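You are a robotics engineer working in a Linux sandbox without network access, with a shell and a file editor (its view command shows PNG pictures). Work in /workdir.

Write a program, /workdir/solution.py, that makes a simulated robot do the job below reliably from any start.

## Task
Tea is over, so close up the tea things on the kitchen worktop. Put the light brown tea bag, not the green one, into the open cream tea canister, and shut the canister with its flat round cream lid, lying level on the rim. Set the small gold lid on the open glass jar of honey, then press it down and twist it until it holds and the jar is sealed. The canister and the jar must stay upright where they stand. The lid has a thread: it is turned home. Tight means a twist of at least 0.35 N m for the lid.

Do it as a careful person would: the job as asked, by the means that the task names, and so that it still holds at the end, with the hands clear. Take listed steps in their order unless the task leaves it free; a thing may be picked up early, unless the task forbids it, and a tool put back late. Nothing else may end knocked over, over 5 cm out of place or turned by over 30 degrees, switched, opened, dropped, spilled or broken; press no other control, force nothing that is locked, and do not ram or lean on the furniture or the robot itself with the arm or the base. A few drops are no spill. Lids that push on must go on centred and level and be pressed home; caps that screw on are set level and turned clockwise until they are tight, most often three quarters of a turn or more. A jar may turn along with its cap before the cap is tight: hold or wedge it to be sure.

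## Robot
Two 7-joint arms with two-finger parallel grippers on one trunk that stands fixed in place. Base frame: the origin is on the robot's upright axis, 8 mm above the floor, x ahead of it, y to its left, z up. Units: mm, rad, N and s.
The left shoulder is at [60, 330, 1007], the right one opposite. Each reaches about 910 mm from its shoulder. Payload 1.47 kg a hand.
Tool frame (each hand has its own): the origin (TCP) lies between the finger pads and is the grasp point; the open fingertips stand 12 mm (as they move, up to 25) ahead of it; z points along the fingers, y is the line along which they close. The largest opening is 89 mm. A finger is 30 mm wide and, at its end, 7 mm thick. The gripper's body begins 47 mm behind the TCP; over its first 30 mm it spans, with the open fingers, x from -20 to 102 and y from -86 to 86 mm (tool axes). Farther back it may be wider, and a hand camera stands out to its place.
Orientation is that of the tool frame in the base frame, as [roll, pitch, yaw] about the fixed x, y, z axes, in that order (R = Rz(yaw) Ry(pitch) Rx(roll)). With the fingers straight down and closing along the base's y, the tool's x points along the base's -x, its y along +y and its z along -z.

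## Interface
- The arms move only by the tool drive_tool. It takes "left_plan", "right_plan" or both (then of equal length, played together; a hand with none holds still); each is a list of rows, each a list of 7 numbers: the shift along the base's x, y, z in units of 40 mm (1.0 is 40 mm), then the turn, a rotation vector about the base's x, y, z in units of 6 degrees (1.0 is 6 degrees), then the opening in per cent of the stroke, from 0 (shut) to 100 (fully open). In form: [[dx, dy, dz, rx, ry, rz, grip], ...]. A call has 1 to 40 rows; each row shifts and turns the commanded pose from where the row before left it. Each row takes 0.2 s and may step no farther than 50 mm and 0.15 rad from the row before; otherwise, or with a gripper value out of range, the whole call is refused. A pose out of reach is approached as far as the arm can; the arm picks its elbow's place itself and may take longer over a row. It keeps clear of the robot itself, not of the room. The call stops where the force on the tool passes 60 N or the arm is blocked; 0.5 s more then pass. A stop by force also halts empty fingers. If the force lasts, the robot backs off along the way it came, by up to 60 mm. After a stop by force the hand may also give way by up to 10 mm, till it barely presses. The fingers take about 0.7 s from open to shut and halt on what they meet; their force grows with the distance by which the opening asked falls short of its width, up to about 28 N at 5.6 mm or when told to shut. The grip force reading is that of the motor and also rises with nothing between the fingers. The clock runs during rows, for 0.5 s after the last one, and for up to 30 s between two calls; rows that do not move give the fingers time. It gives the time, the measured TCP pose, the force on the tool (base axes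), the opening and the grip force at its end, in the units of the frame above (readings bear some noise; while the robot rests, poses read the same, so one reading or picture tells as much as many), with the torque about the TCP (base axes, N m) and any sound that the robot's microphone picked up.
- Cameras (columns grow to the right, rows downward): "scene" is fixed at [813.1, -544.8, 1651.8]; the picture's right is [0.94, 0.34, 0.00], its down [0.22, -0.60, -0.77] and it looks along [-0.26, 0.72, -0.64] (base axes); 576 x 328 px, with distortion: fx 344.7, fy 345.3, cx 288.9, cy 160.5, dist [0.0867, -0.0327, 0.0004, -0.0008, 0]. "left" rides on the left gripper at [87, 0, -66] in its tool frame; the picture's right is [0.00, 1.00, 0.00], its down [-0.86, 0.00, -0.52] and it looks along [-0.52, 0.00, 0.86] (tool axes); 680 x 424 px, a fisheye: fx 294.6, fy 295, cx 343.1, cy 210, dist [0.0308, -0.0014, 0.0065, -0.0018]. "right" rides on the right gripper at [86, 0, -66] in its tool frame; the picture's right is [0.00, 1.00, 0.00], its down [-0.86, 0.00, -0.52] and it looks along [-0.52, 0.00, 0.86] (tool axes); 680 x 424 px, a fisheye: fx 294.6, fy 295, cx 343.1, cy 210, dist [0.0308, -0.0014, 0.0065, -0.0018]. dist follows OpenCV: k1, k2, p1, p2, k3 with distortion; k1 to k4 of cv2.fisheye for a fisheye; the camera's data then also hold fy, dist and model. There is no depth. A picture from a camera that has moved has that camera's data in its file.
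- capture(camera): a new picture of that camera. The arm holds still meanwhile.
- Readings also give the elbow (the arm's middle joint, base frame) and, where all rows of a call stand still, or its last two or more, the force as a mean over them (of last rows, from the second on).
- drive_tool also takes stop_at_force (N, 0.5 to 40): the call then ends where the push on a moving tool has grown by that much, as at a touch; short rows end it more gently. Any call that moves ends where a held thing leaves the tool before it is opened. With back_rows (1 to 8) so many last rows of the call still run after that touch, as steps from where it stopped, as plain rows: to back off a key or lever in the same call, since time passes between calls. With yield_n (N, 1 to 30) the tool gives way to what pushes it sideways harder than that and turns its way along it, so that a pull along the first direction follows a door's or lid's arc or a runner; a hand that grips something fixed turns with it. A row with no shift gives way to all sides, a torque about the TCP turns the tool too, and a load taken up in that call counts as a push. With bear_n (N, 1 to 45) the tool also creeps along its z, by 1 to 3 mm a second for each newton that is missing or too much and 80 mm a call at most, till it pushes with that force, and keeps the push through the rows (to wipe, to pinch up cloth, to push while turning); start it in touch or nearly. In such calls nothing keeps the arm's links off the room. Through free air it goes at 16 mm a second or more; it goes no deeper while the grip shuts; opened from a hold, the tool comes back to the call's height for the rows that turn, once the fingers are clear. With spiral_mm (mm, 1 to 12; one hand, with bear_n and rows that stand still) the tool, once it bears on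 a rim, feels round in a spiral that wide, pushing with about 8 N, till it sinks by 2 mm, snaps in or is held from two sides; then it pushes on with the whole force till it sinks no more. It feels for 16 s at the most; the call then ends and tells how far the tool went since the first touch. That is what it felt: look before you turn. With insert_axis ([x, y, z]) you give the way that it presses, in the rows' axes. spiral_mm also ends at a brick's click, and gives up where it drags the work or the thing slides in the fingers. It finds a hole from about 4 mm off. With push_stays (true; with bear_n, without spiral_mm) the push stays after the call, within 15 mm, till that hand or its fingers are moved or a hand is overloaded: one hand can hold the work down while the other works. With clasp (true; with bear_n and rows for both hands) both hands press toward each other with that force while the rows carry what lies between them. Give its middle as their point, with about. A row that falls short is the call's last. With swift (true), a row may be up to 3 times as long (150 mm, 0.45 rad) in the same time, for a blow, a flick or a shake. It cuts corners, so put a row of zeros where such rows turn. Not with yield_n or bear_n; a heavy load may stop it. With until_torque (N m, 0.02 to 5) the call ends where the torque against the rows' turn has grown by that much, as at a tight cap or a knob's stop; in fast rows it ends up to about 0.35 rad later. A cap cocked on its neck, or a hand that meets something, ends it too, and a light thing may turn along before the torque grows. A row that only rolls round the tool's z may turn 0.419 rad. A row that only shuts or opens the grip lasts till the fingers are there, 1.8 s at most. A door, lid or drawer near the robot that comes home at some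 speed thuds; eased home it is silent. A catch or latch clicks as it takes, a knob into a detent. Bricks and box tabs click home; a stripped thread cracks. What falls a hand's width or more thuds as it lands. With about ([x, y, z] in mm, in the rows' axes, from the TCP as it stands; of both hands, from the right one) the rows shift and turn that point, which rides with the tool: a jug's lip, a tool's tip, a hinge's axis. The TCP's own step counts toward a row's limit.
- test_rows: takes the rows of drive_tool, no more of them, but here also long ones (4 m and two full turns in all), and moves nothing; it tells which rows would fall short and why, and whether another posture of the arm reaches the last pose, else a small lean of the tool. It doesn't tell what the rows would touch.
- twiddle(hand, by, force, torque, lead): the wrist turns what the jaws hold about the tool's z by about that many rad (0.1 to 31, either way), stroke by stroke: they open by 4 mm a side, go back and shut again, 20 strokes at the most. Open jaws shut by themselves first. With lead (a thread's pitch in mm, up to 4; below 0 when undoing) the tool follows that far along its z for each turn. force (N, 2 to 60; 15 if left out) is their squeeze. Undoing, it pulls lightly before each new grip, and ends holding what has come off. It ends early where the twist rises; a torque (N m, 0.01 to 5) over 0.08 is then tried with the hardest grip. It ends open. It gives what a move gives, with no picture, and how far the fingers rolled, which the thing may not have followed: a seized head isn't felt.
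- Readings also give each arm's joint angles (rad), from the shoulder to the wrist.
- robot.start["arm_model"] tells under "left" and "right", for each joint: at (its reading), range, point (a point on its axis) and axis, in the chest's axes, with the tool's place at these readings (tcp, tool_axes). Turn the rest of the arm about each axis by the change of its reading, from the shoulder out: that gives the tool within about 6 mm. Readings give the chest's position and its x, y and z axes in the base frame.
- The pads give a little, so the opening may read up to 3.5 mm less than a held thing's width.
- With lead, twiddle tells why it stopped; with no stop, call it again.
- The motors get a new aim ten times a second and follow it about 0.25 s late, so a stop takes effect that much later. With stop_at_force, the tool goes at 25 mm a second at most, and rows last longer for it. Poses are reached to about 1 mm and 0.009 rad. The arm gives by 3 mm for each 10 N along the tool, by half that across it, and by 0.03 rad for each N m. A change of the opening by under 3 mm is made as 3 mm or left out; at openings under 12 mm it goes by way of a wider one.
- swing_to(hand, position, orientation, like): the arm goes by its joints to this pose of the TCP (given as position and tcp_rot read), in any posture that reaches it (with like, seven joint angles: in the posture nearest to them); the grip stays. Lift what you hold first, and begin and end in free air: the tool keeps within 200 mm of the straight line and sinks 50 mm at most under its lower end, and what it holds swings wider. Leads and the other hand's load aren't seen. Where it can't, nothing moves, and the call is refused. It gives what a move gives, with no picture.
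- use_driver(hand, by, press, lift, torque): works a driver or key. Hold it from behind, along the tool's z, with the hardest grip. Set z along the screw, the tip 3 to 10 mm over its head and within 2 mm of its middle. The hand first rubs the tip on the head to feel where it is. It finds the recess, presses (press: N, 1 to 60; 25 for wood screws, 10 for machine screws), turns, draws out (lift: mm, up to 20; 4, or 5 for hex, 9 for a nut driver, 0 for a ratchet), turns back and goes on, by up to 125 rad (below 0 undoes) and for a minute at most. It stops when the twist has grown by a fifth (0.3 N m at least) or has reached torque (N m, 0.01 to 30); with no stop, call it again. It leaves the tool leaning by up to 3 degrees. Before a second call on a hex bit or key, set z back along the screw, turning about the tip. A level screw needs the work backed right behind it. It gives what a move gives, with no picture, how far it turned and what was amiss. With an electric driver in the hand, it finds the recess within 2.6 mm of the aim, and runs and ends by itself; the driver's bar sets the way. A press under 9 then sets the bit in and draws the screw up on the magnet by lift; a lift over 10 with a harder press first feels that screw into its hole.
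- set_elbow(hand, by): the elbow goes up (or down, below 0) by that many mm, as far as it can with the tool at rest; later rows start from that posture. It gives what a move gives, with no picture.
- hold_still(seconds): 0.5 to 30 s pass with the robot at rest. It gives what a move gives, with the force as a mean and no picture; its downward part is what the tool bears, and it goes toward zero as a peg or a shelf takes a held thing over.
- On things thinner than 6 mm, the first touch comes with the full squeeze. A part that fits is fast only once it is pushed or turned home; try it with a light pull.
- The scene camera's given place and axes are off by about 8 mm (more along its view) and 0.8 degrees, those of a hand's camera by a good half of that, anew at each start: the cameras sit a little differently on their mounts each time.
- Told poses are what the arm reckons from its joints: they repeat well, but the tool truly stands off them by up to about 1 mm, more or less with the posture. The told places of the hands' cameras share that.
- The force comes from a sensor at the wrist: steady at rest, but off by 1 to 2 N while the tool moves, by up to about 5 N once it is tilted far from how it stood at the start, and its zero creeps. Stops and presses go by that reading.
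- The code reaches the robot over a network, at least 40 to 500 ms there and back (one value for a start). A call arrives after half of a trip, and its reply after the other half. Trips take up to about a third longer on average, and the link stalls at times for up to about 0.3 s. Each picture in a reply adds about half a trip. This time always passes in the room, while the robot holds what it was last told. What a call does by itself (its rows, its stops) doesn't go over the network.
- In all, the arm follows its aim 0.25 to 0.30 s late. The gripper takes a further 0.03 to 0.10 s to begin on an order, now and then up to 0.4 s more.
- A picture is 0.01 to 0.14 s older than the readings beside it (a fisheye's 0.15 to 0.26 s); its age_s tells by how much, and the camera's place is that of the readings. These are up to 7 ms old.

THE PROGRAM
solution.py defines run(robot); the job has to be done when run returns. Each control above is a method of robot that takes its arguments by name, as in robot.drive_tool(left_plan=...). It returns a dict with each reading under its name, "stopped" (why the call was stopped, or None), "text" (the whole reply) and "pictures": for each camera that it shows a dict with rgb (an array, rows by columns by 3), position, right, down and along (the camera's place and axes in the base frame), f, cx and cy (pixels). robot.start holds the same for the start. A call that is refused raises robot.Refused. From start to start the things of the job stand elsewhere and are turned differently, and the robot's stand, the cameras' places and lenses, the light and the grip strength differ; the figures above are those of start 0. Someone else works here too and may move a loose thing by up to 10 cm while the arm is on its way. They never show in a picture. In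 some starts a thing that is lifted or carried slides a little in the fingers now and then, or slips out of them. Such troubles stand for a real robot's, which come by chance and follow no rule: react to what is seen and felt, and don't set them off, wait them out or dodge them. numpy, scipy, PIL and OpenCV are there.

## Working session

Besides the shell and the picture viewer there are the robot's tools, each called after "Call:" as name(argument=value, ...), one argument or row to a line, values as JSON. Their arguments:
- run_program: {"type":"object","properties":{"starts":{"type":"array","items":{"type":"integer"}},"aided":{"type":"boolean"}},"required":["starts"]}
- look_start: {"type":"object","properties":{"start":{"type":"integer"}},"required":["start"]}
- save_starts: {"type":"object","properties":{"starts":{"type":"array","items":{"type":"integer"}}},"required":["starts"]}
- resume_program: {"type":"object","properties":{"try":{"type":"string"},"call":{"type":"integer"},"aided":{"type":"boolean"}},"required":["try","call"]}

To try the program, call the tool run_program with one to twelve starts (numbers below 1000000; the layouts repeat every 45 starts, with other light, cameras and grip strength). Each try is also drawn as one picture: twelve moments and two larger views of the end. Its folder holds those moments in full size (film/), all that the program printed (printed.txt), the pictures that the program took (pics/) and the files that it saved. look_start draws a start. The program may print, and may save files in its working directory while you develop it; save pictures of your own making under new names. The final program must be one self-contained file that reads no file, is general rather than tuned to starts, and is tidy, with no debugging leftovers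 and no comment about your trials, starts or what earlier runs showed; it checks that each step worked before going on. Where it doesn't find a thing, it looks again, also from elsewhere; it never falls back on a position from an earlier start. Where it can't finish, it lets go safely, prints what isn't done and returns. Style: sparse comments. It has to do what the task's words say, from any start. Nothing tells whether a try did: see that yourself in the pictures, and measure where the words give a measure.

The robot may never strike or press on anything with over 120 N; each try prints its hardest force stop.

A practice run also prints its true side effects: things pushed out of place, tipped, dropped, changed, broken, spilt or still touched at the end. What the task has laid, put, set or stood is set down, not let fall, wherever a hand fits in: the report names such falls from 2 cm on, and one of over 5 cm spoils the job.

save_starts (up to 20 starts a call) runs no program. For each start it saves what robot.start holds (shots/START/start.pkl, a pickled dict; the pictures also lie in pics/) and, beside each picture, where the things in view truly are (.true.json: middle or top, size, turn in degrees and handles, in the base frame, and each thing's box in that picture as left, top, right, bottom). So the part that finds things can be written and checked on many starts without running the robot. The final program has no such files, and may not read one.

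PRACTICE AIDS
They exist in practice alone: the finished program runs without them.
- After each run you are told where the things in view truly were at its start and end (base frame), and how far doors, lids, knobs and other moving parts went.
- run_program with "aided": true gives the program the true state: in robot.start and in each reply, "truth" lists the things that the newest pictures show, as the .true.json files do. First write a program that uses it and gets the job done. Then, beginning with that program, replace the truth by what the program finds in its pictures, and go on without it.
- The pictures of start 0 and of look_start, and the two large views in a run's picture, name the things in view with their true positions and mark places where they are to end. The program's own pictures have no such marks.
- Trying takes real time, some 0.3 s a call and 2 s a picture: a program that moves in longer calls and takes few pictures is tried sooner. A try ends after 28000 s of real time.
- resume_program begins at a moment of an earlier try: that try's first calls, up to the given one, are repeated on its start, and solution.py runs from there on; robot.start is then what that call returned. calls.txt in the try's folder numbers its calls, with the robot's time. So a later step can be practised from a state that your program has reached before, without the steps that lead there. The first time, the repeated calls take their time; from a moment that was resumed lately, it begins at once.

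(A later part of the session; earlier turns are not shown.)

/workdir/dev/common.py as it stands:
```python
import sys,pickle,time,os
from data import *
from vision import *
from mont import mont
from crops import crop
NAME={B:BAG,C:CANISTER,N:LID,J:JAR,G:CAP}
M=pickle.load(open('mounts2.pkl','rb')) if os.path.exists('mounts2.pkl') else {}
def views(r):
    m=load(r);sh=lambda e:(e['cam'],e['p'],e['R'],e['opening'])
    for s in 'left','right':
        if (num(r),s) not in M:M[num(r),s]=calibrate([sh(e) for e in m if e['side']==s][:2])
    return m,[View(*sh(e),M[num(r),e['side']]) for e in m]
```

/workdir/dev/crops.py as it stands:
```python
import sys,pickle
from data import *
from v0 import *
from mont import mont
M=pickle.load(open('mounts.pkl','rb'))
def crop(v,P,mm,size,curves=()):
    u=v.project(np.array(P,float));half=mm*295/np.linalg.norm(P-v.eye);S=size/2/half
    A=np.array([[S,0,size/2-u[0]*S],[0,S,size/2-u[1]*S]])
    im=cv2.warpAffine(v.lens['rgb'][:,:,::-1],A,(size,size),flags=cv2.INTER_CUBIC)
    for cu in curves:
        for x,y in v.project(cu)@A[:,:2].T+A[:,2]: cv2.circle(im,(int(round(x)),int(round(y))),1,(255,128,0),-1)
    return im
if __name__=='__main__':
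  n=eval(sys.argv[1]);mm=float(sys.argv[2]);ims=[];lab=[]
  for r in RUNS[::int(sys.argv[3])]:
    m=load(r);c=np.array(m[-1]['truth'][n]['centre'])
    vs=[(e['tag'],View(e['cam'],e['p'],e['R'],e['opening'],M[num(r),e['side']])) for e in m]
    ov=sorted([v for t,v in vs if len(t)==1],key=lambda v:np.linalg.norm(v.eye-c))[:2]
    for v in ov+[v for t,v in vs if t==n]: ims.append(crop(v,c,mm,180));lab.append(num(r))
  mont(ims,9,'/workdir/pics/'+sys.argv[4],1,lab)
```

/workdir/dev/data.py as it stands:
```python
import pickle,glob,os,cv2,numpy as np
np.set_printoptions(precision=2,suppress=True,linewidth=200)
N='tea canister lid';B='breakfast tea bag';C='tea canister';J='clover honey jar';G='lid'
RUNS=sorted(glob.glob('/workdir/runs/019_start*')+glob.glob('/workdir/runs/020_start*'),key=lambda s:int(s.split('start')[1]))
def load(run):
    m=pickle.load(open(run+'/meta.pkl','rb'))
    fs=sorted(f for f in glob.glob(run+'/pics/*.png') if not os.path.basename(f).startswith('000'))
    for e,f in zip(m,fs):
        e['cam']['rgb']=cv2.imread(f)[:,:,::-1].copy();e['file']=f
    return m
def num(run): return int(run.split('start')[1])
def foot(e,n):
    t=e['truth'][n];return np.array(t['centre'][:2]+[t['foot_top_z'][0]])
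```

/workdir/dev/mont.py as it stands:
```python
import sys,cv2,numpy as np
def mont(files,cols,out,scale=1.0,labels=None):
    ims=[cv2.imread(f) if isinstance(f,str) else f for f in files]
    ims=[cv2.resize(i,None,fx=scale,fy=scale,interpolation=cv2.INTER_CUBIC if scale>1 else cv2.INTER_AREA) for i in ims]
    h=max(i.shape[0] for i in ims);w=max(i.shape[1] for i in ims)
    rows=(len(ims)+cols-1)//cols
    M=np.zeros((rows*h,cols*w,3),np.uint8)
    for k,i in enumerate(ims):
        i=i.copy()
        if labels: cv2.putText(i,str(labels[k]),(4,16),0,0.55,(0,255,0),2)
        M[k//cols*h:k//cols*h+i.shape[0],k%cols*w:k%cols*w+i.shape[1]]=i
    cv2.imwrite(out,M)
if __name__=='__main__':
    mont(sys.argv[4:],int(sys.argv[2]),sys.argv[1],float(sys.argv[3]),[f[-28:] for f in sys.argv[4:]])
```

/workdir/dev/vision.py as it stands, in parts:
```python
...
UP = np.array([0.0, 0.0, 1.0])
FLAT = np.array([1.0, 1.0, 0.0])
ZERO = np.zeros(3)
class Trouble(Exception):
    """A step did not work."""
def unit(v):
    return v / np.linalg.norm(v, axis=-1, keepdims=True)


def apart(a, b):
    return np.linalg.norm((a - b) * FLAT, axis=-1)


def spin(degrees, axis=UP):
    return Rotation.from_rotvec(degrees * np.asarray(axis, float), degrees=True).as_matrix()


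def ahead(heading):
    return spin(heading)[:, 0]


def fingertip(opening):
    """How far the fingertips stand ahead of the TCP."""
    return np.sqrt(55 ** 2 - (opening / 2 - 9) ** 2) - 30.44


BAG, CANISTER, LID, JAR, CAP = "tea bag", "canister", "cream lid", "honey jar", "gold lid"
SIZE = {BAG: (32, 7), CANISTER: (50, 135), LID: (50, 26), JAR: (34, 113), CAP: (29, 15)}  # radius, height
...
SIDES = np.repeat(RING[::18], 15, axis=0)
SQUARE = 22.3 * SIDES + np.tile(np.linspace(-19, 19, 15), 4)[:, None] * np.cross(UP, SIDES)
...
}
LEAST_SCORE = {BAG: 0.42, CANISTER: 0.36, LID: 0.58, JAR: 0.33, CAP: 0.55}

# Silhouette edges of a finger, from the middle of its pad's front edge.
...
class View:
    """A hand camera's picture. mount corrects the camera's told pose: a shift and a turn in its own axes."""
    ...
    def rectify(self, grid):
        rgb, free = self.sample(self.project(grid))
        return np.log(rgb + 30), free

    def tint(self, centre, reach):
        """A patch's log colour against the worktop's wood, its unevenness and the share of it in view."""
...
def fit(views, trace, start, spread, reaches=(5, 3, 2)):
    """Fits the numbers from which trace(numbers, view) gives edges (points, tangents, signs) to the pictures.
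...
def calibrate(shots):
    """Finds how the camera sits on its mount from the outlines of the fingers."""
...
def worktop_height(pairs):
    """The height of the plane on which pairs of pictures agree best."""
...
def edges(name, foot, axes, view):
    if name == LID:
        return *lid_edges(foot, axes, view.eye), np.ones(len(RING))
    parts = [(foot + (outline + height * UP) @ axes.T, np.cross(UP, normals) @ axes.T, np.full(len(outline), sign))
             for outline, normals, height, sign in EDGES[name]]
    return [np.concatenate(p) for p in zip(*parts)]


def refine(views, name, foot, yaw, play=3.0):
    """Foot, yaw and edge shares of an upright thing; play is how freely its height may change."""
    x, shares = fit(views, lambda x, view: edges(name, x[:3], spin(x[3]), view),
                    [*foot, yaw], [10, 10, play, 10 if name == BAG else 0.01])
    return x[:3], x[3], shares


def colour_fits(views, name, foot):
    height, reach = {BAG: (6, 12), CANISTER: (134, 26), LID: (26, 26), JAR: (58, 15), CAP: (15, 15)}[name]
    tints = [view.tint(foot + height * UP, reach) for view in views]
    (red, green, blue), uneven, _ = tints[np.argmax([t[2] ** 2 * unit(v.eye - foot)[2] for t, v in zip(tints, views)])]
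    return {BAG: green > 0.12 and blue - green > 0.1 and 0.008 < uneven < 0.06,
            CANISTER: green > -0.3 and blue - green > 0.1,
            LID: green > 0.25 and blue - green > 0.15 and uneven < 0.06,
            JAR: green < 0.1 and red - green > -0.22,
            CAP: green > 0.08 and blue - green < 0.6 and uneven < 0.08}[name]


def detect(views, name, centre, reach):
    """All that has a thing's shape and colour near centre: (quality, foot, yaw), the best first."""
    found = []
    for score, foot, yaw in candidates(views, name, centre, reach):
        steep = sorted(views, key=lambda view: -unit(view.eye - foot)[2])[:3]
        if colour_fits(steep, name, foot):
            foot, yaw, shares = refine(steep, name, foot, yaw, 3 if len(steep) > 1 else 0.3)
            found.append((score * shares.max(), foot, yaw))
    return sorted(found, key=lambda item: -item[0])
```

View /workdir/pics/m1.png

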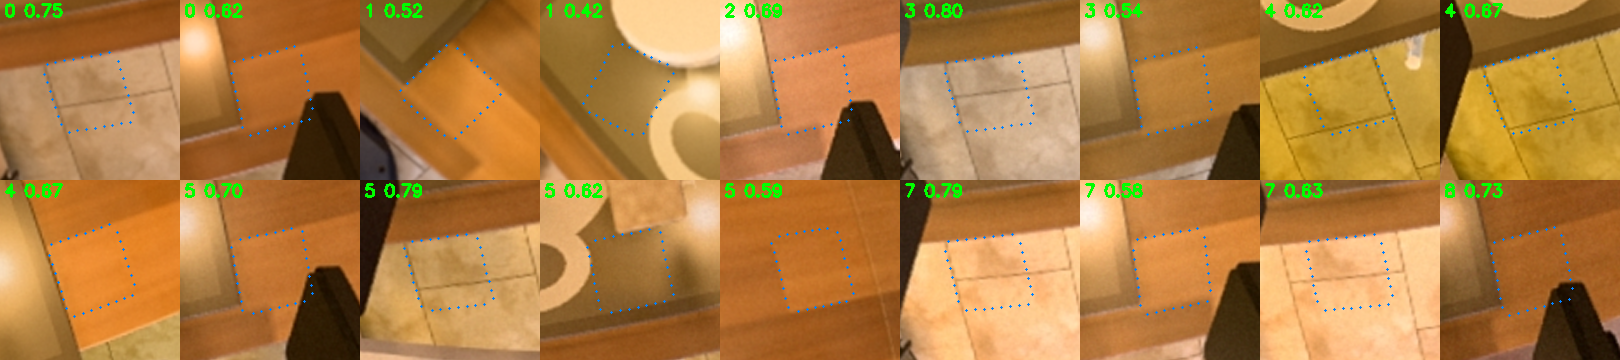

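```bash
cd /workdir/dev; cat > t.py <<'EOF'
from common import *
T={}
for r in RUNS[::1]:
    m,vs=views(r);n=B;c=foot(m[-1],n)
    for v in vs:
        if unit(v.eye-c)[2]<.8:continue
        for q,f,y in detect([v],NAME[n],c+[5,5,1],130):
            sh=refine([v],NAME[n],f,y,.3)[2][0];ok=np.linalg.norm(f-c)<8
            im,fr=v.rectify(f+5*UP+np.array([SQUARE-4*SIDES,SQUARE+4*SIDES])@spin(y).T)
            d=np.linalg.norm(im[0]-im[1],axis=1)[fr.min(0)>0]
            if len(d)>5:T.setdefault(ok,[]).append([q/sh,sh,*np.percentile(d,[20,30,40,50]),fr.min(0).mean()])
for k,X in T.items():print(k,len(X));print(np.percentile(X,[0,3,10,50,90,97,100],axis=0))
EOF
time OMP_NUM_THREADS=1 python3 t.py
```

```text
True 113
[[0.41 0.66 0.07 0.11 0.15 0.16 0.48]
 [0.5  0.75 0.08 0.13 0.18 0.25 0.55]
 [0.53 0.82 0.1  0.15 0.22 0.31 0.65]
 [0.7  0.95 0.18 0.33 0.57 0.72 1.  ]
 [0.78 1.   0.31 0.68 0.86 0.95 1.  ]
 [0.8  1.   0.87 0.91 0.96 1.04 1.  ]
 [0.85 1.   0.95 1.01 1.05 1.09 1.  ]]
False 285
[[0.29 0.26 0.01 0.02 0.03 0.04 0.43]
 [0.4  0.4  0.02 0.03 0.04 0.06 0.58]
 [0.42 0.46 0.02 0.03 0.06 0.09 0.72]
 [0.47 0.62 0.04 0.07 0.12 0.2  1.  ]
 [0.55 0.78 0.12 0.18 0.25 0.36 1.  ]
 [0.6  0.86 0.15 0.25 0.32 0.6  1.  ]
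 [0.71 0.94 0.28 0.4  0.54 0.74 1.  ]]
real	0m14.098s
user	0m14.012s
sys	0m0.084s
```

```bash
cd /workdir/dev; python3 - <<'EOF'
s=open('vision.py').read()
s=s.replace('''LEAST_SCORE = {BAG: 0.42, CANISTER: 0.36, LID: 0.58, JAR: 0.33, CAP: 0.55}
''','''LEAST_SCORE = {BAG: 0.45, CANISTER: 0.36, LID: 0.55, JAR: 0.33, CAP: 0.55}
LEAST_SHARE = {BAG: 0.7, CANISTER: 0.36, LID: 0.55, JAR: 0.42, CAP: 0.62}
''')
s=s.replace("green > 0.12 and blue - green > 0.1 and 0.008","green > 0.15 and blue - green > 0.15 and 0.008")
s=s.replace('''def detect(views''','''def stands_out(view, foot, yaw):
    """Whether a square differs from its surroundings on most of its sides."""
    (inside, outside), _ = view.rectify(foot + 5 * UP + np.array([SQUARE - 4 * SIDES, SQUARE + 4 * SIDES]) @ spin(yaw).T)
    return np.percentile(np.linalg.norm(inside - outside, axis=1), 30) > 0.08


def detect(views''')
s=s.replace('''            found.append((score * shares.max(), foot, yaw))
''','''            if shares.max() > LEAST_SHARE[name] and (name != BAG or stands_out(steep[shares.argmax()], foot, yaw)):
                found.append((score * shares.max(), foot, yaw))
''')
s+='''

def fit_tilted(views, name, foot, axes, about, spread):
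    """Foot, axes and edge share of a thing that may have shifted and tilted (in its own axes) about a point."""
    def pose(x):
        turn = spin(1, axes[:, :2] @ x[3:])
        return about + turn @ (foot - about) + axes @ x[:3], turn @ axes

    x, shares = fit(views, lambda x, view: edges(name, *pose(x), view), np.zeros(5), spread, (10, 5, 3, 2))
    return *pose(x), shares.mean()
'''
open('vision.py','w').write(s)
EOF
cat > motion.py <<'EOF'


# ---------------------------------------------------------------- moving

def attitude(heading, lean, roll=0):
    """Tool axes with the fingers down, leant out along the heading; at roll 0 the camera is on the far side."""
    return spin(heading) @ spin(-lean, (0, 1, 0)) @ np.diag([1.0, -1.0, -1.0]) @ spin(roll)


def hand_spheres(tcp, tool, opening):
    """Centres and radii of spheres that cover a hand with its camera."""
    y, z = opening / 2, fingertip(opening)
    rods = [((x, y + 3.5, z - 4), (x, y + 3.5, z - 38), 4.5, 5) for x in (-12, 0, 12)]
    rods += [((x, y + 11, z - 46), (x, 20, -76), 8, 4) for x in (-9, 9)]
    rods += [((0, y + 7, z - 16), (0, y + 9, z - 42), 8, 3), ((0, y + 28, z - 64), (0, 40, -90), 15, 4),
             ((0, 10, -66), (0, 33, -66), 20, 2), ((0, 15, -108), (0, 12, -163), 40, 3),
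             ((-40, 12, -100), (-40, 12, -105), 22, 1), ((0, 0, -190), (0, 0, -265), 44, 4),
             ((90, 0, -82), (90, 0, -82), 18, 1), ((75, 0, -92), (45, 0, -113), 13, 3)]
    centres = np.vstack([np.linspace(a, b, n) for a, b, _, n in rods])
    radii = np.concatenate([[radius] * n for _, _, radius, n in rods])
    return tcp + np.vstack([centres, centres * (1, -1, 1)]) @ tool.T, np.tile(radii, 2)


def gap_between(a, b):
    return (cdist(a[0], b[0]) - a[1][:, None] - b[1]).min()


def gap_to_tube(spheres, foot, outer, height, inner=0):
    centres, radii = spheres
    out = np.maximum(apart(centres, foot) - outer, inner - apart(centres, foot))
    return (np.hypot(out.clip(0), (centres[:, 2] - foot[2] - height).clip(0)) - radii).min()


class Arm:
    def __init__(self, robot, side):
        self.robot, self.side, self.mount = robot, side, None
        self.shoulder = np.array([60.0, 330.0 if side == "left" else -330.0, 1007.0])
        self.read(robot.start)
        self.grip = self.opening

    def read(self, reply):
        value = {key[len(self.side) + 1:]: reply[key] for key in reply if key.startswith(self.side)}
        self.tcp = np.array(value["position"], float)
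        self.tool = Rotation.from_euler("xyz", value["tcp_rot"]).as_matrix()
        self.force = np.array(value.get("mean force", value["ft_force"]), float)
        self.torque = np.array(value["ft_torque"], float)
        self.opening = value["opening"]

    def heading(self, point):
        return np.degrees(np.arctan2(*(point - self.shoulder)[1::-1]))

    def slack(self, tcp, tool):
        """How much farther the arm could stretch at this pose."""
        reach = tcp - 247 * tool[:, 2] - self.shoulder
        along = reach @ tool[:, 2]
        return 648 - np.hypot(along, np.sqrt(reach @ reach - along ** 2) - 76)

    def drive(self, shift=ZERO, turn=ZERO, about=None, step=40, rate=8, rest=0, **options):
        """Shifts the tool and turns it about a point, by step mm and rate degrees a row. Returns why it stopped."""
        lever = ZERO if about is None else self.tcp - about
        count = int(np.ceil(np.clip(max(np.linalg.norm(shift) / step, np.linalg.norm(turn) / rate), 1, 40 - rest)))
        path = np.array([shift * f + spin(f, turn) @ lever for f in np.linspace(0, 1, count + 1)])
        rows = np.zeros((count + rest, 7))
        rows[:count, :3], rows[:count, 3:6], rows[:, 6] = np.diff(path, axis=0) / 40, turn / count / 6, self.grip / 0.89
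        reply = self.robot.drive_tool(**{self.side + "_plan": rows.clip(None, 100).tolist()}, **options)
        self.read(reply)
        return reply["stopped"] or ""

    def move(self, tcp, tool=None, exact=False, **options):
        """Goes straight to a pose through free air."""
        tool = self.tool if tool is None else tool
        for _ in range(4):
            turn = Rotation.from_matrix(tool @ self.tool.T).as_rotvec(degrees=True)
            stopped = self.drive(tcp - self.tcp, turn, rest=1, **options)
            if stopped and "left the tool" not in stopped:
                raise Trouble(f"the {self.side} arm was stopped: {stopped}")
            if np.linalg.norm(tcp - self.tcp) < (0.7 if exact else 3):
                return
        if np.linalg.norm(tcp - self.tcp) > 3:
            raise Trouble(f"the {self.side} arm does not reach")

    def travel(self, tcp, tool, height, **options):
        """Goes to a pose, crossing over at no less than this height."""
        if self.tcp[2] < height - 10:
            self.move(self.tcp * FLAT + height * UP, **options)
        if tcp[2] < height - 10:
            self.move(tcp * FLAT + height * UP, tool, **options)
        self.move(tcp, tool, **options)

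    def jaws(self, opening):
        self.grip = opening
        self.drive(rest=2)
        return self.opening

    def touch(self, depth, force=2.5):
        """Sinks until it meets something, by depth at the most. Returns whether it did."""
        return "grew" in self.drive(-depth * UP, step=0.7, stop_at_force=force)

    def press(self, force, free):
        """Pushes down with this force; free is the upward force read with no contact."""
        for _ in range(6):
            missing = force - (self.force[2] - free)
            if missing < 0.2 * force or self.drive(-min(missing / 2.5, 5) * UP, step=2, rest=2):
                return

    def shot(self):
        return self.robot.capture(camera=self.side)["pictures"][self.side], self.tcp, self.tool, self.opening

    def look(self):
        return View(*self.shot(), self.mount)

    def lookout(self, heading=0):
        """A pose high over the worktop, clear of all that stands on it."""
        return self.shoulder + 450 * ahead(heading) + 210 * UP, attitude(heading, 50)

    def unfold(self, heading):
        tcp, tool = self.lookout(heading)
        self.read(self.robot.swing_to(hand=self.side, position=tcp.tolist(), like=[0, 0, 0, 1.4, 0, 0.6, 0],
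                                      orientation=Rotation.from_matrix(tool).as_euler("xyz").tolist()))
EOF
grep -h -o "stopped[^|]*" ../runs/01[0-8]*/printed.txt | sed 's/[0-9.]\+/N/g' | cut -c1-230 | sort | uniq -c | sort -rn | head -20; sed -n '/^def run/,$p' ../runs/010_start*/solution.py | head -60
```

```text
      4 stopped in row N (right hand): the force on the tool changed by as much as was asked; the commanded pose now lies on the row's line, as far along as the tool got
      3 stopped in row N (right hand): it sank and bears again, or is held from two sides; the commanded pose is now the measured one
      3 stopped in row N (left hand): the force on the tool changed by as muc
      2 stopped in row N (right hand): the held thing left the tool; the commanded pose is now the measured one
def run(robot):
    R=Arm(robot,'right');tr(robot.start)
    h=R.heading(foot(J))-10
    r=R.swing(R.shoulder+rot(UP,h)@[500,0,190],attitude(h,45))
    see=lambda *n:tr(robot.capture(camera='right'),*n)
    see(J,G)
    pv=np.array([-13,0,tip(57)])
    def gp(c,h):
        A=attitude(h,lean);return c-A@pv,A
    hj=R.heading(foot(J))
    for lean in range(15,80,5):
        if R.slack(*gp(foot(J)+UP*125,hj+35))>8:break
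    print('lean',lean)
    for k in range(3):
        cap=foot(G);h=R.heading(cap)
        def gap(h):
            v=rot(UP,h).T@(foot(J)-cap);return np.hypot(max(0,abs(v[1])-80),max(0,abs(v[0]+20)-50))-34
        h=max(h+np.arange(-30,61,10),key=lambda x:min(gap(x),10)-abs(x-h)*.01+min(0,R.slack(*gp(cap+UP*130,x))))
        R.move(*gp(cap+UP*130,h),68)
        R.move(*gp(cap+UP*25,h),step=15)
        see(J,G)
        if np.linalg.norm(foot(G)-cap)<2:break
    R.move(*gp(cap+UP*4,h),step=5)
    R.move(mm=0,wait=3)
    R.move(R.cp+UP*130,step=20)
    for k in range(3):
        jar=foot(J)+UP*113;h=R.heading(jar)
        R.move(*gp(jar+UP*14,h+30),step=20)
        see(J,G)
        if np.linalg.norm(foot(J)+UP*113-jar)<2:break
    e=(foot(J)-foot(G)+R.p-R.cp)*[1,1,0];print('corr',e)
    R.move(R.cp+e)
    R.move(R.cp-UP*28,step=1,stop_at_force=5)
    see(J,G)
    R.move(R.cp-UP*3,step=1,wait=4)
    see(J,G)
    for k in range(8):
        c=R.cp+R.cR@pv;z=(R.p+R.R@pv)[2]
        R.move(*gp(c,h-30),pivot=pv,until_torque=.5,turn=.1)
        see(J,G)
        c=R.cp+R.cR@pv;c[2]=(R.p+R.R@pv)[2]
        R.move(c-R.cR@pv)
        R.move(mm=68)
        R.move(*gp(c,h+30),pivot=pv)
        if k==7:break
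        R.move(mm=0,wait=1)
        R.move(R.cp-UP*4,step=2,wait=3)
    R.move(*gp(c+UP*25,h+15));R.move(mm=40)
    pv=np.array([-15,0,tip(40)]);see(J,G)
    R.move(*gp(foot(G)+UP*22,h+15))
    R.move(*gp(foot(G)+UP*10,h+15),step=1,stop_at_force=4)
    for dz in [6,4,4,4,4]:
        R.move(R.cp-UP*dz,step=1,wait=4)
        c=R.cp+R.cR@pv;A=rot(UP,-10)@R.cR
        r=R.move(c-A@pv,A,pivot=pv,turn=.03)
        see(J,G)
        if R.F[2]>45 or r['stopped']:break
    R.move(R.p+UP*40,step=5)
    see(J,G)
import numpy as np, cv2, pickle
```

```bash
cd /workdir/dev; sed -i 's/return "grew" in self.drive/return "force" in self.drive/' motion.py; cat > job.py <<'EOF'


# ---------------------------------------------------------------- the job

TIGHT, AIMED_TWIST = 0.35, 0.46  # N m
LID_SEAT, CAP_SEAT = 127, 101  # height of a lid's foot over its vessel's when it is home
LID_PITCH, LID_DROOP = 36.5, 13


def pinch_pose(point, heading, lean, opening):
    """The pose whose pads close on the upright through a point, with the fingers' lowest corner at its height."""
    tool, inset = attitude(heading, lean), min(13, 0.45 * lean)
    return point - tool @ (-inset, 0, fingertip(opening)) + (16 - inset) * np.sin(np.radians(lean)) * UP, tool


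def flange_pose(point, tool, opening):
    """The pose that has the lower fingertip's pad at a point, for jaws that close up and down."""
    return point - tool @ (0, -np.sign(tool[2, 1]) * opening / 2, fingertip(opening)), tool


class Job:
    def __init__(self, robot):
        self.arms = [Arm(robot, "left"), Arm(robot, "right")]
        self.foot, self.yaw, self.views = {}, {}, {}
        self.level = None

    @property
    def crossing(self):
        return self.level + 200

    def nearest_arm(self, *names):
        return min(self.arms, key=lambda arm: max(apart(self.foot[name], arm.shoulder) for name in names))

    def withdraw(self, arm):
        arm.travel(*arm.lookout(), self.crossing)

    # ---- finding things

    def find_things(self):
        pairs = []
        for arm in self.arms:
            arm.unfold(15)
            shots = []
            for heading, arm.grip in ((15, 89), (-15, 89), (0, 40)):
                arm.move(*arm.lookout(heading))
                shots.append(arm.shot())
            arm.mount = calibrate(shots)
            pairs.append([View(*shot, arm.mount) for shot in shots[:2]])
        self.level = worktop_height(pairs) + 1
        self.survey([CANISTER, LID, BAG, JAR, CAP], sum(pairs, []))
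        self.level = np.median([foot[2] for foot in self.foot.values()])

    def survey(self, names, views):
        """Finds things anywhere in reach, looking from more and more places."""
        for heading, arm in product((0, -40, -20, -65, 35), self.arms[::-1]):
            names = [name for name in names if not (views and self.note(views, name, (600, 0, self.level), 750))]
            if not names:
                return
            arm.travel(*arm.lookout(max(heading, -40) if arm.side == "left" else heading), self.crossing)
            views = views + [arm.look()]
            arm.move(*arm.lookout())
        raise Trouble("cannot find the " + " and the ".join(names))

    def note(self, views, name, centre, reach):
        """Records where the pictures show a thing. Returns whether they do."""
        if name == BAG and reach > 300:
            if CANISTER not in self.foot or LID not in self.foot:
                return False
            found = [f for f in detect(views, BAG, self.foot[CANISTER], 300) if self.brownness(views, f[1]) > 0.02]
        else:
            found = detect(views, name, np.array(centre, float), reach)
        if name == BAG:
            found.sort(key=lambda f: -self.brownness(views, f[1]) if f[0] > 0.55 else 1)
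        if found:
            self.foot[name], self.yaw[name], self.views[name] = *found[0][1:], views
        return bool(found)

    def brownness(self, views, foot):
        """How much redder and darker than the cream lid a tea bag is; the green one is neither."""
        pairs = [(view.tint(foot + 6 * UP, 12), view.tint(self.foot[LID] + 26 * UP, 26)) for view in views]
        bag, lid = max(pairs, key=lambda pair: pair[0][2] * pair[1][2] - pair[0][1] - pair[1][1])
        return (bag[0] - lid[0]) @ (1, -1.3, 0)

    def views_of(self, arm, point, back=45, tool=None):
        """Two pictures from over a point, the last with the camera right above it."""
        heading, views = arm.heading(point), []
        if tool is None:
            arm.grip = 89
        for aside in (-70, 0):
            tcp = (point + spin(heading) @ (-back, aside, 0)) * FLAT + (self.crossing + 10) * UP
            tools = [attitude(heading, lean) for lean in range(35, 71, 5)] if tool is None else [tool]
            while arm.slack(tcp, tools[-1]) < 10:
                tcp = tcp - 10 * ahead(heading)
            arm.travel(tcp, next(t for t in tools if arm.slack(tcp, t) >= 10), self.crossing)
            views.append(arm.look())
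        return views

    def find(self, arm, name, tool=None):
        """Locates a thing from close by. A hand that holds something keeps the given tool axes."""
        for back, reach in ((45, 130), (130, 300), (45, 130), (45, 130)):
            last = self.foot[name] * FLAT + self.level * UP
            if not self.note(self.views_of(arm, last, back, tool), name, last, reach):
                if reach == 300 and tool is None:
                    self.survey([name], [])
            elif tool is not None or reach == 130 and apart(last, self.foot[name]) < 110:
                return self.foot[name]
        raise Trouble(f"cannot find the {name}")

    def still_there(self, name, view):
        foot, yaw, shares = refine(self.views[name] + [view], name, self.foot[name], self.yaw[name])
        if shares[-1] < 0.8 * LEAST_SHARE[name] or apart(foot, self.foot[name]) > 3:
            return False
        self.foot[name], self.yaw[name] = foot, yaw
        return True

    # ---- choosing and making grips

    def room(self, arm, pose, opening, ignore):
        """The least of a pose's margins: to the things around it and to the end of the arm's reach."""
        spheres = hand_spheres(*pose, opening)
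        gaps = [gap_to_tube(spheres, foot, *SIZE[name]) for name, foot in self.foot.items() if name not in ignore]
        return min(arm.slack(*pose), arm.slack(pose[0] * FLAT + self.crossing * UP, pose[1]), *gaps)

    def reach_for(self, arm, name, opening, choose):
        """Brings the open hand just over the pose that choose() gives, starting over if the thing is moved."""
        for _ in range(4):
            self.find(arm, name)
            seen_at, (tcp, tool) = self.foot[name], choose()
            arm.grip = opening
            arm.travel(tcp + 45 * UP, tool, self.crossing)
            if self.still_there(name, arm.look()):
                tcp = tcp + self.foot[name] - seen_at
                if not arm.drive(tcp + 8 * UP - arm.tcp, step=5, stop_at_force=6):
                    arm.move(tcp + 6 * UP, tool, exact=True)
                    if self.still_there(name, arm.look()):
                        return tcp
        raise Trouble(f"cannot get at the {name}")

    def pick(self, arm, name, opening, squeeze, headings, leans):
        """Takes a flat thing by its sides and lifts it. Returns its foot and axes in the tool frame."""
        def choose():
            own = arm.heading(self.foot[name])
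            poses = [(pinch_pose(self.foot[name], h, lean, opening), 0.05 * abs(h - own) + 0.1 * lean)
                     for h in headings() for lean in leans if abs(h - own) < 80]
            return max(poses, key=lambda p: min(self.room(arm, p[0], opening, [name]), 15) - p[1] / 4)[0]

        tcp = self.reach_for(arm, name, opening, choose)
        floor = arm.tcp[2] if arm.touch(9) else tcp[2]
        arm.drive((floor + 2.8 - arm.tcp[2]) * UP)
        foot = self.foot[name] + (floor - tcp[2]) * UP
        arm.jaws(squeeze)
        held = (foot - arm.tcp) @ arm.tool * (1, 0, 1), arm.tool.T @ spin(self.yaw[name])
        arm.move(arm.tcp + 30 * UP, step=8)
        return held

    def in_hand(self, arm, name, held, view):
        """Where a picture shows the foot of a thing that was picked by its sides."""
        foot, axes = arm.tcp + arm.tool @ held[0], arm.tool @ held[1]
        foot, axes, share = fit_tilted([view], name, foot, axes, foot + 8 * UP, [4, 4, 1, 1, 1])
        if share < 0.5:
            raise Trouble(f"the {name} is not in the hand")
        return foot

    # ---- tea bag

    def put_in_tea_bag(self):
        arm = self.nearest_arm(BAG, CANISTER)
        self.find(arm, CANISTER)
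        held = self.pick(arm, BAG, 62, 38, lambda: self.yaw[BAG] + np.arange(-270, 181, 90), range(30, 61, 5))
        for _ in range(3):
            rim = self.foot[CANISTER] + 135 * UP
            poses = [pinch_pose(rim, arm.heading(rim), lean, 40) for lean in range(30, 66, 3)]
            tcp, tool = next((p for p in poses if self.room(arm, p, 48, SIZE) > 8), poses[-1])
            arm.travel(tcp + 35 * UP, tool, self.crossing, step=25)
            if self.still_there(CANISTER, arm.look()):
                break
            self.find(arm, CANISTER, tool)
        else:
            raise Trouble("cannot get over the canister")
        middle = self.in_hand(arm, BAG, held, arm.look())
        tcp = tcp + (rim - middle) * FLAT
        depth = next(d for d in range(22, -30, -2)
                     if gap_to_tube(hand_spheres(tcp - d * UP, tool, 49), self.foot[CANISTER], 49, 135, 44) > 5)
        arm.move(tcp + 15 * UP)
        arm.drive(tcp - depth * UP - arm.tcp, step=3, stop_at_force=3)
        arm.jaws(49)
        arm.move(tcp + 15 * UP, step=8)
        arm.jaws(70)
        self.find(arm, CANISTER)
        if not holds_something(self.views[CANISTER][-1], self.foot[CANISTER]):
            raise Trouble("the tea bag is not in the canister")
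        del self.foot[BAG]

    # ---- cream lid

    def shut_canister(self):
        arm = self.nearest_arm(LID, CANISTER)
        self.lay_lid(arm, self.pinch_lid(arm))
        self.press_lid(arm)
        self.withdraw(arm)

    def pinch_lid(self, arm):
        """The lid is wider than the jaws open, so they take its flange from above and below."""
        def choose():
            foot, own, options = self.foot[LID], arm.heading(self.foot[LID]), []
            for turn, roll in product(range(-70, 71, 10), (-90, 90)):
                way = ahead(own + turn)
                tcp, tool = flange_pose(foot - 60 * way + 5.8 * UP, attitude(own + turn, 90 - LID_PITCH, roll), 28)
                room = min(*(self.room(arm, (tcp + d * way, tool), 28, [LID]) for d in (0, 30)),
                           apart(foot + 16 * way, self.foot[CANISTER]) - 94)
                options.append((min(room, 15) - 0.03 * abs(turn) - 0.001 * roll, tcp, tool))
            return max(options, key=lambda option: option[0])[1:]

        tcp = self.reach_for(arm, LID, 28, choose)
        way, across = unit(arm.tool[:, 2] * FLAT), (self.foot[LID] - arm.tcp) @ arm.tool[:, 0]
        if not arm.touch(8.5, 2):
            arm.move(tcp + 0.5 * UP, exact=True)
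        arm.drive(20 * way, step=3, stop_at_force=12)
        if not 13 < arm.jaws(0) < 24:
            raise Trouble("the jaws missed the cream lid")
        arm.move(arm.tcp + 30 * UP + 9 * way, step=2)
        arm.move(arm.tcp * FLAT + self.crossing * UP, step=15)
        axes = np.c_[way, np.cross(UP, way), UP] @ spin(LID_DROOP, (0, 1, 0))
        foot = axes @ (44, 0, -8) + across * arm.tool[:, 0] - flange_pose(ZERO, arm.tool, arm.opening)[0]
        return self.lid_in_hand(arm, (foot @ arm.tool, arm.tool.T @ axes), arm.look())

    def lid_in_hand(self, arm, held, view):
        """The held lid's foot and axes in the tool frame, from a picture and a guess."""
        foot, axes = arm.tcp + arm.tool @ held[0], arm.tool @ held[1]
        about, fits = foot + axes @ (-44, 0, 8), []
        for droop, across in product((0, -6, 6), (0, -8, 8)):
            turn = spin(droop, axes[:, 1])
            guess = about + turn @ (foot - about) + across * axes[:, 1]
            fits.append(fit_tilted([view], LID, guess, turn @ axes, about, [0.7, 3, 0.5, 0.5, 3]))
        foot, axes, share = max(fits, key=lambda f: f[2] - 0.004 * np.linalg.norm(f[0] - foot))
        if arm.opening < 10 or share < 0.3:
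            raise Trouble("the cream lid is not in the hand")
        return (foot - arm.tcp) @ arm.tool, arm.tool.T @ axes

    def lay_lid(self, arm, held):
        def pose(height):
            heading = arm.heading(self.foot[CANISTER])
            tool = spin(heading) @ spin(3, (0, 1, 0)) @ held[1].T
            return self.foot[CANISTER] + (135 + height) * UP - tool @ held[0], tool

        for _ in range(4):
            arm.travel(*pose(30), self.crossing, step=15, rate=4)
            view = arm.look()
            held = self.lid_in_hand(arm, held, view)
            if not self.still_there(CANISTER, view):
                self.find(arm, CANISTER, arm.tool)
            elif np.linalg.norm(pose(30)[0] - arm.tcp) < 5:
                break
        arm.move(*pose(8), exact=True, step=5, rate=2)
        arm.touch(18, 3)
        arm.jaws(30)
        arm.drive(4 * arm.tool[:, 1] * np.sign(arm.tool[2, 1]) * 0 - 6 * arm.tool[:, 2], step=2)
        arm.move(arm.tcp - 25 * arm.tool[:, 2], step=5)
        self.foot[LID] = self.foot[CANISTER] + LID_SEAT * UP

    def press_lid(self, arm):
        """Presses the lid home with shut fingers and feels whether it lies level on the rim."""
        seat = self.foot[CANISTER] + LID_SEAT * UP
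        if not self.note(self.views_of(arm, seat), LID, seat + 3 * UP, 30):
            raise Trouble("the cream lid is not on the canister")
        top, heading = self.foot[LID] * FLAT + (seat[2] + 26) * UP, arm.heading(seat)
        lean = next((a for a in range(25, 70, 5) if self.room(arm, pinch_pose(top + 30 * ahead(heading), heading, a, 0), 0, SIZE) > 8), 70)
        arm.jaws(0)
        for force in (15, 40):
            heights = []
            for spot, push in ((ZERO, force), *((28 * ahead(heading + a), 10) for a in (180, 60, -60))):
                tcp, tool = pinch_pose(top + spot + 2 * ahead(heading), heading, lean, 0)
                arm.move(tcp + 16 * UP, tool)
                free = arm.force[2]
                arm.touch(24, 3)
                arm.press(push, free)
                heights.append(arm.tcp[2] - tcp[2])
                arm.move(tcp + 16 * UP, tool)
            print('HEIGHTS', np.round(heights, 1))
            if np.ptp(heights[1:]) < 1.8 and max(heights) < 3:
                return
        raise Trouble("the cream lid does not lie level on the rim")

    # ---- gold lid

    def set_on_gold_lid(self):
        arm = self.nearest_arm(JAR, CAP)
        mouth = self.find(arm, JAR) + 113 * UP
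        leans = [a for a in range(20, 61, 4) if self.room(arm, pinch_pose(mouth, arm.heading(mouth), a, 57), 57, SIZE) > 12]
        held = self.pick(arm, CAP, 70, 0, lambda: range(-150, 151, 10), leans or [60])
        if abs(arm.opening - 57) > 4:
            raise Trouble("the jaws missed the gold lid")
        lean = np.degrees(np.arccos(-arm.tool[2, 2]))
        for _ in range(3):
            mouth = self.foot[JAR] + 113 * UP
            heading = arm.heading(mouth)
            tool = attitude(heading, lean)
            arm.travel(mouth + 25 * UP - 65 * ahead(heading) - tool @ held[0], tool, self.crossing - 30, step=25)
            view = arm.look()
            if self.still_there(JAR, view):
                break
            self.find(arm, JAR, tool)
        else:
            raise Trouble("cannot get over the jar")
        on_rim = arm.tcp + self.foot[JAR] + 113 * UP - self.in_hand(arm, CAP, held, view)
        arm.move(on_rim + 20 * UP, tool, step=20)
        arm.move(on_rim + 5 * UP, tool, exact=True, step=8)
        if not arm.touch(20, 4):
            raise Trouble("the gold lid did not meet the jar")
        if arm.tcp[2] > on_rim[2] - 6:
            arm.drive(rest=2, bear_n=8, spiral_mm=5, insert_axis=[0, 0, -1])
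        print('SUNK', on_rim[2] - arm.tcp[2])
        if arm.tcp[2] > on_rim[2] - 5:
            raise Trouble("the gold lid does not go over the jar's neck")
        self.foot[CAP] = self.foot[JAR] + (arm.tcp - on_rim) + 113 * UP
        arm.drive(-2 * UP, -20 * UP, self.foot[CAP], rate=4, until_torque=0.2)
        arm.jaws(70)
        arm.move(arm.tcp + 30 * UP, step=8)
        if not self.note(self.views_of(arm, self.foot[CAP]), CAP, self.foot[CAP], 20):
            raise Trouble("the gold lid is not on the jar")

    def widest_stroke(self, arm, leans, fits):
        """The lean and the headings, from and to, of the longest clockwise stroke on the gold lid."""
        point, best = self.foot[JAR] + (CAP_SEAT + 3.5) * UP, (-99, None)
        own = arm.heading(point)
        for lean in leans:
            run = []
            for heading in own + np.arange(75, -76, -5):
                pose = pinch_pose(point, heading, lean, 57)
                run = run[-14:] + [heading] if self.room(arm, pose, 68, [JAR, CAP]) > 10 and fits(pose) else []
                if len(run) > 4:
                    merit = run[0] - heading - 0.2 * abs(lean - 15) - 0.1 * abs((run[0] + heading) / 2 - own)
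                    best = max(best, (merit, (lean, run[0], heading)), key=lambda b: b[0])
        return best

    def plan_hold(self, arm, other):
        """The other hand's pose on the jar and the stroke that stays clear of it; None if it cannot reach."""
        jar, best = self.foot[JAR], (-99, None)
        for turn, (height, lean) in product(range(-40, 41, 10), ((66, 73), (46, 69))):
            heading = other.heading(jar) + turn
            tcp, tool = jar + height * UP - 10 * ahead(heading), attitude(heading, lean)
            if other.slack(tcp, tool) > 2 and min(self.room(other, (tcp - d * ahead(heading), tool), 89, [JAR, CAP]) for d in (25, 70)) > 15:
                holder = hand_spheres(tcp, tool, 66)
                merit, stroke = self.widest_stroke(arm, range(5, 76, 10), lambda pose: all(
                    gap_between(hand_spheres(pose[0] + lift * UP, pose[1], 68), holder) > 7 for lift in (0, 25, 50)))
                best = max(best, (merit - 0.2 * abs(turn), stroke and (tcp, tool, stroke)), key=lambda b: b[0])
        return best[1]

    def tighten_gold_lid(self):
        arm = self.nearest_arm(JAR)
        other = self.arms[arm is self.arms[0]]
        self.foot[JAR] = self.foot[CAP] * FLAT + self.foot[JAR] * UP
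        plan = self.plan_hold(arm, other)
        print('PLAN', plan and (plan[0] - self.foot[JAR], plan[2]), arm.side, arm.heading(self.foot[JAR]))
        for each in self.arms:
            self.withdraw(each)
        if plan is None:
            twist = self.screw(arm, self.widest_stroke(arm, range(15, 61, 5), lambda pose: True)[1], False)
        else:
            tcp, tool, stroke = plan
            behind = tcp - 65 * unit(tool[:, 2] * FLAT)
            other.grip = 89
            other.travel(behind, tool, self.crossing + 20, step=25)
            try:
                other.drive(tcp - other.tcp, step=5, stop_at_force=6)
                if abs(other.jaws(0) - 67) > 5:
                    raise Trouble("the other hand missed the jar")
                twist = self.screw(arm, stroke, True)
            finally:
                other.jaws(89)
                other.move(behind, tool, step=15)
                self.withdraw(other)
        if twist < TIGHT:
            raise Trouble(f"the gold lid took only {twist:.2f} N m")

    def screw(self, arm, stroke, held):
        """Turns the gold lid home stroke by stroke and returns the twist that it took.

        If the jar is not held, the fingertips bear on the lid's top, which also wedges the jar against the worktop.
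        """
        lean, start, end = stroke
        axis, wide = self.foot[JAR] + (CAP_SEAT + (3.5 if held else 24)) * UP, 68 if held else 44
        arm.grip = wide
        arm.travel(*pinch_pose(axis + 35 * UP, start, lean, 57), self.crossing + 50, step=25)
        foot, _, shares = refine([arm.look()], CAP, self.foot[CAP], 0, 0.5)
        if shares[0] > 0.5 and apart(foot, axis) < 6:
            axis = foot * FLAT + axis * UP
        twist = 0
        for _ in range(int(900 / (start - end))):
            arm.move(*pinch_pose(axis, start, lean, 57), exact=True, step=8)
            free = arm.force[2], arm.twist(axis)
            if held:
                arm.jaws(0)
            else:
                arm.touch(15, 4)
            arm.press(7 if held else 50, free[0])
            left = start - end
            before = arm.tool
            if arm.drive(turn=-left * UP, about=axis, rate=3.5, rest=2, until_torque=0.2):
                left += Rotation.from_matrix(arm.tool @ before.T).as_rotvec(degrees=True)[2]
                while left > 0 and twist < AIMED_TWIST:
                    arm.drive(turn=-3 * UP, about=axis, rest=2)
                    twist, left = max(twist, arm.twist(axis) - free[1]), left - 3
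            print('STROKE', round(twist, 2), round(arm.twist(axis) - free[1], 2), round(left), arm.tcp[2] - self.foot[JAR][2])
            if held:
                arm.jaws(wide)
            tcp, tool = pinch_pose(axis, start, lean, 57)
            arm.move(arm.tcp * FLAT + tcp * UP, exact=True)
            arm.drive(turn=Rotation.from_matrix(tool @ arm.tool.T).as_rotvec(degrees=True) * UP, about=axis)
            if twist >= AIMED_TWIST:
                break
        arm.move(arm.tcp + 50 * UP, step=10)
        arm.travel(*arm.lookout(), self.crossing + 50)
        return twist


def holds_something(view, foot):
    return True


def run(robot):
    job = Job(robot)
    steps = [job.find_things, job.put_in_tea_bag, job.shut_canister, job.set_on_gold_lid, job.tighten_gold_lid]
    for step in steps:
        try:
            step()
        except (Trouble, robot.Refused) as trouble:
            print('TROUBLE', step.__name__, trouble)
            for arm in job.arms:
                arm.jaws(min(89, arm.opening + 12))
                job.withdraw(arm)
EOF
python3 - <<'EOF'
s=open('motion.py').read()
s=s.replace('''    def shot(self):''','''    def twist(self, axis):
        """The torque on the tool about the upright through a point, anticlockwise from above."""
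        return (self.torque + np.cross((self.tcp - axis) / 1000, self.force))[2]

    def shot(self):''')
open('motion.py','w').write(s)
EOF
cat > debug.py <<'EOF'


# ======== development hooks
import pickle, sys, traceback
np.set_printoptions(precision=1, suppress=True, linewidth=220)
_N = {BAG: 'breakfast tea bag', CANISTER: 'tea canister', LID: 'tea canister lid', JAR: 'clover honey jar', CAP: 'lid'}
_T, _L, _S = {}, [], []
def _log(*a): _L.append(' '.join(str(x) for x in a))
def _true(name):
    t = _T.get(_N[name])
    return np.array(t['centre']) - SIZE[name][1] / 2 * UP if t else np.full(3, np.nan)
def _where(): return '<'.join(f'{f.name}' for f in traceback.extract_stack()[::-1] if f.name[0] not in '_<' and f.filename == traceback.extract_stack()[-1].filename)[:48]
_drive, _run, _note, _still, _refine, _tilted, _lih, _inh = Arm.drive, run, Job.note, Job.still_there, refine, fit_tilted, Job.lid_in_hand, Job.in_hand
def _d(self, *a, **k):
    p = self.tcp; r = _drive(self, *a, **k)
    _log(self.side[0], _where(), 'p', self.tcp, 'd', self.tcp - p, 'F', self.force, 'Tz %.2f' % self.torque[2], 'op', self.opening, 'q', self.q, r[28:70]); return r
_read = Arm.read
def _r(self, reply): _read(self, reply); self.q = np.array(reply[self.side + '_joint angles'])
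def _shot(self):
    r = self.robot.capture(camera=self.side)
    for t in r.get('truth', []): _T[t['name']] = t
    c = dict(r['pictures'][self.side]); c.pop('rgb')
    _S.append(dict(tag=_where(), side=self.side, p=self.tcp, R=self.tool, opening=self.opening, cam=c, truth=dict(_T), mount=self.mount, foot=dict(_J[0].foot)))
    _log('SHOT', len(_S) - 1, *[f"{n}:{_T[_N[n]]['centre']}/{_T[_N[n]]['yaw']}/{_T[_N[n]]['tilt']}" for n in _N if _N[n] in _T])
    return r['pictures'][self.side], self.tcp, self.tool, self.opening
def _n(self, views, name, *a):
    r = _note(self, views, name, *a); _log('NOTE', name, r, self.foot.get(name), 'err', self.foot[name] - _true(name) if r else ''); return r
def _ref(*a):
    r = _refine(*a); _last[:] = r[2]; return r
def _til(*a):
    r = _tilted(*a); _last.append(r[2]); return r
def _s(self, name, view):
    r = _still(self, name, view); _log('STILL', name, r, ['%.2f' % s for s in _last], 'err', self.foot[name] - _true(name)); return r
def _l(self, arm, held, view):
    _last.clear(); r = _lih(self, arm, held, view); ax = arm.tool @ r[1]
    _log('HELD lid', r[0], 'from', held[0], 'share %.2f' % max(_last), 'tilt %.1f' % np.degrees(np.arccos(ax[2, 2])), _T.get(_N[LID], {}).get('tilt'), 'err', arm.tcp + arm.tool @ r[0] + 13 * (ax[:, 2] - UP) - _true(LID)); return r
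def _i(self, arm, name, held, view):
    _last.clear()
    try:
        r = _inh(self, arm, name, held, view); f = r[0] if isinstance(r, tuple) else r
        _log('HELD', name, 'moved', f - arm.tcp - arm.tool @ held[0], 'err', f - _true(name)); return r
    finally: _log('HELD share', ['%.2f' % s for s in _last])
_init, _J, _last = Job.__init__, [], []
def _in(self, robot): _init(self, robot); _J[:] = [self]
Arm.drive, Arm.read, Arm.shot, Job.note, Job.still_there, refine, fit_tilted, Job.lid_in_hand, Job.in_hand, Job.__init__ = _d, _r, _shot, _n, _s, _ref, _til, _l, _i, _in
_print = print
def print(*a): _print(*a); _log('PRINT', *a)
def run(robot):
    try:
        _run(robot)
    except Exception:
        print(traceback.format_exc()[-900:])
    finally:
        open('log.txt', 'w').write('\n'.join(_L)); pickle.dump(_S, open('meta.pkl', 'wb'))
    for a in _J[0].arms:
        a.move(a.shoulder + [400, 0, 250], attitude(0, 30)); a.move(a.shoulder + [280, 0, 250], attitude(0, -15))
EOF
cat > build.sh <<'EOF'
cd /workdir/dev; if [ "$1" = final ]; then cat vision.py motion.py job.py > ../solution.py; else cat vision.py motion.py job.py debug.py $1 > ../solution.py; fi; cat vision.py motion.py job.py > sol.py; python3 -c "import sol"
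EOF
sh build.sh; cat > t.py <<'EOF'
from sol import *
import pickle,json,glob,time
np.set_printoptions(precision=0,suppress=True)
class R:pass
for k in range(45):
    T={}
    for f in glob.glob(f'../shots/{k}/pics/*.true.json'):
        d=json.load(open(f));d=d if isinstance(d,list) else d.get('things',d)
        for t in d:T[t['name']]=t
    R.start=pickle.load(open(f'../shots/{k}/start.pkl','rb'));j=Job(R)
    for n,m in (JAR,'clover honey jar'),(CANISTER,'tea canister'):j.foot[n]=np.array(T[m]['centre'][:2]+T[m]['foot_top_z'][:1])
    j.foot[LID]=j.foot[CANISTER]+127*UP;j.level=j.foot[JAR][2];a=j.nearest_arm(JAR);o=j.arms[a is j.arms[0]];t=time.time();p=j.plan_hold(a,o);J=j.foot[JAR]
    print(k,a.side[0],'%.0f %.0f'%(apart(J,a.shoulder),apart(J,o.shoulder)),p and (round(p[0][2]-J[2]),round(np.degrees(np.arctan2(p[1][1,2],p[1][0,2]))-o.heading(J)),np.array(p[2])-[0,a.heading(J),a.heading(J)]),'%.0fs'%(time.time()-t),end=' | ')
EOF
python3 t.py; cp t.py t_plan.py
```

```text
0 r 732 771 (66, -40, array([75., 70., 20.])) 1s | 1 r 525 1040 None 0s | 2 l 707 728 (66, 40, array([ 75., -15., -65.])) 1s | 3 r 651 703 (46, 30, array([ 15.,  -5., -55.])) 2s | 4 r 688 857 (66, -30, array([75., 75., 30.])) 1s | 5 r 714 877 (66, -30, array([75., 70., 35.])) 1s | 6 r 619 786 (66, 40, array([  5.,  25., -40.])) 2s | 7 l 678 724 (66, 40, array([ 65., -20., -75.])) 2s | 8 r 760 814 (66, -40, array([75., 65., 20.])) 1s | 9 r 729 771 (66, -40, array([75., 70., 20.])) 1s | 10 r 696 800 (66, -40, array([75., 75., 20.])) 1s | 11 r 638 793 (46, 20, array([ 15., -10., -60.])) 2s | 12 r 729 806 (66, -40, array([75., 70., 20.])) 1s | 13 r 714 751 (66, -40, array([75., 75., 15.])) 1s | 14 r 708 778 (66, -40, array([75., 75., 20.])) 1s | 15 r 721 857 (66, -40, array([75., 70., 20.])) 1s | 16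 r 563 780 (66, 10, array([  5.,  -5., -75.])) 2s | 17 r 624 750 (46, 10, array([ 15., -20., -70.])) 2s | 18 r 633 856 (66, 40, array([  5.,  30., -30.])) 2s | 19 r 547 733 (66, 20, array([  5.,   0., -70.])) 2s | 20 r 544 735 (66, 20, array([  5.,   0., -70.])) 2s | 21 r 773 848 (66, -20, array([75., 60., 40.])) 1s | 22 r 691 813 (66, -40, array([75., 75., 20.])) 2s | 23 r 826 858 (66, -40, array([75., 50., 25.])) 1s | 24 r 804 868 (66, -30, array([75., 55., 35.])) 1s | 25 r 623 738 (66, 40, array([  5.,  20., -45.])) 2s | 26 r 505 758 (66, 20, array([  5.,   0., -70.])) 2s | 27 r 605 865 (66, 10, array([  5.,   0., -70.])) 1s | 28 r 540 813 (66, 10, array([  5.,  -5., -75.])) 2s | 29 r 678 850 (46, 40, array([ 15.,  15., -25.])) 2s | 30 r 733 895 (66, -20, array([75., 70., 45.])) 1s | 31 r 869 940 None 0s | 32 r 661 750 (46, 40, array([ 15.,  10., -40.])) 2s | 33 r 824 916 None 0s | 34 r 758 875 (66, -30, array([75., 65., 35.])) 1s | 35 r 697 902 (66, -20, array([75., 75., 45.])) 1s | 36 r 703 707 (66, -40, array([75., 75., 15.])) 1s | 37 r 551 1088 None 0s | 38 r 627 734 (46, 10, array([ 15., -25., -70.])) 2s | 39 r 629 799 (66, 40, array([  5.,  25., -40.])) 2s | 40 r 803 834 (66, -40, array([75., 55., 25.])) 1s | 41 r 677 805 (66, -40, array([75., 75., 20.])) 2s | 42 l 686 732 (66, 40, array([ 75., -15., -70.])) 2s | 43 r 623 771 (66, 40, array([  5.,  25., -35.])) 2s | 44 r 770 791 (66, -40, array([75., 60., 20.])) 1s | 
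```

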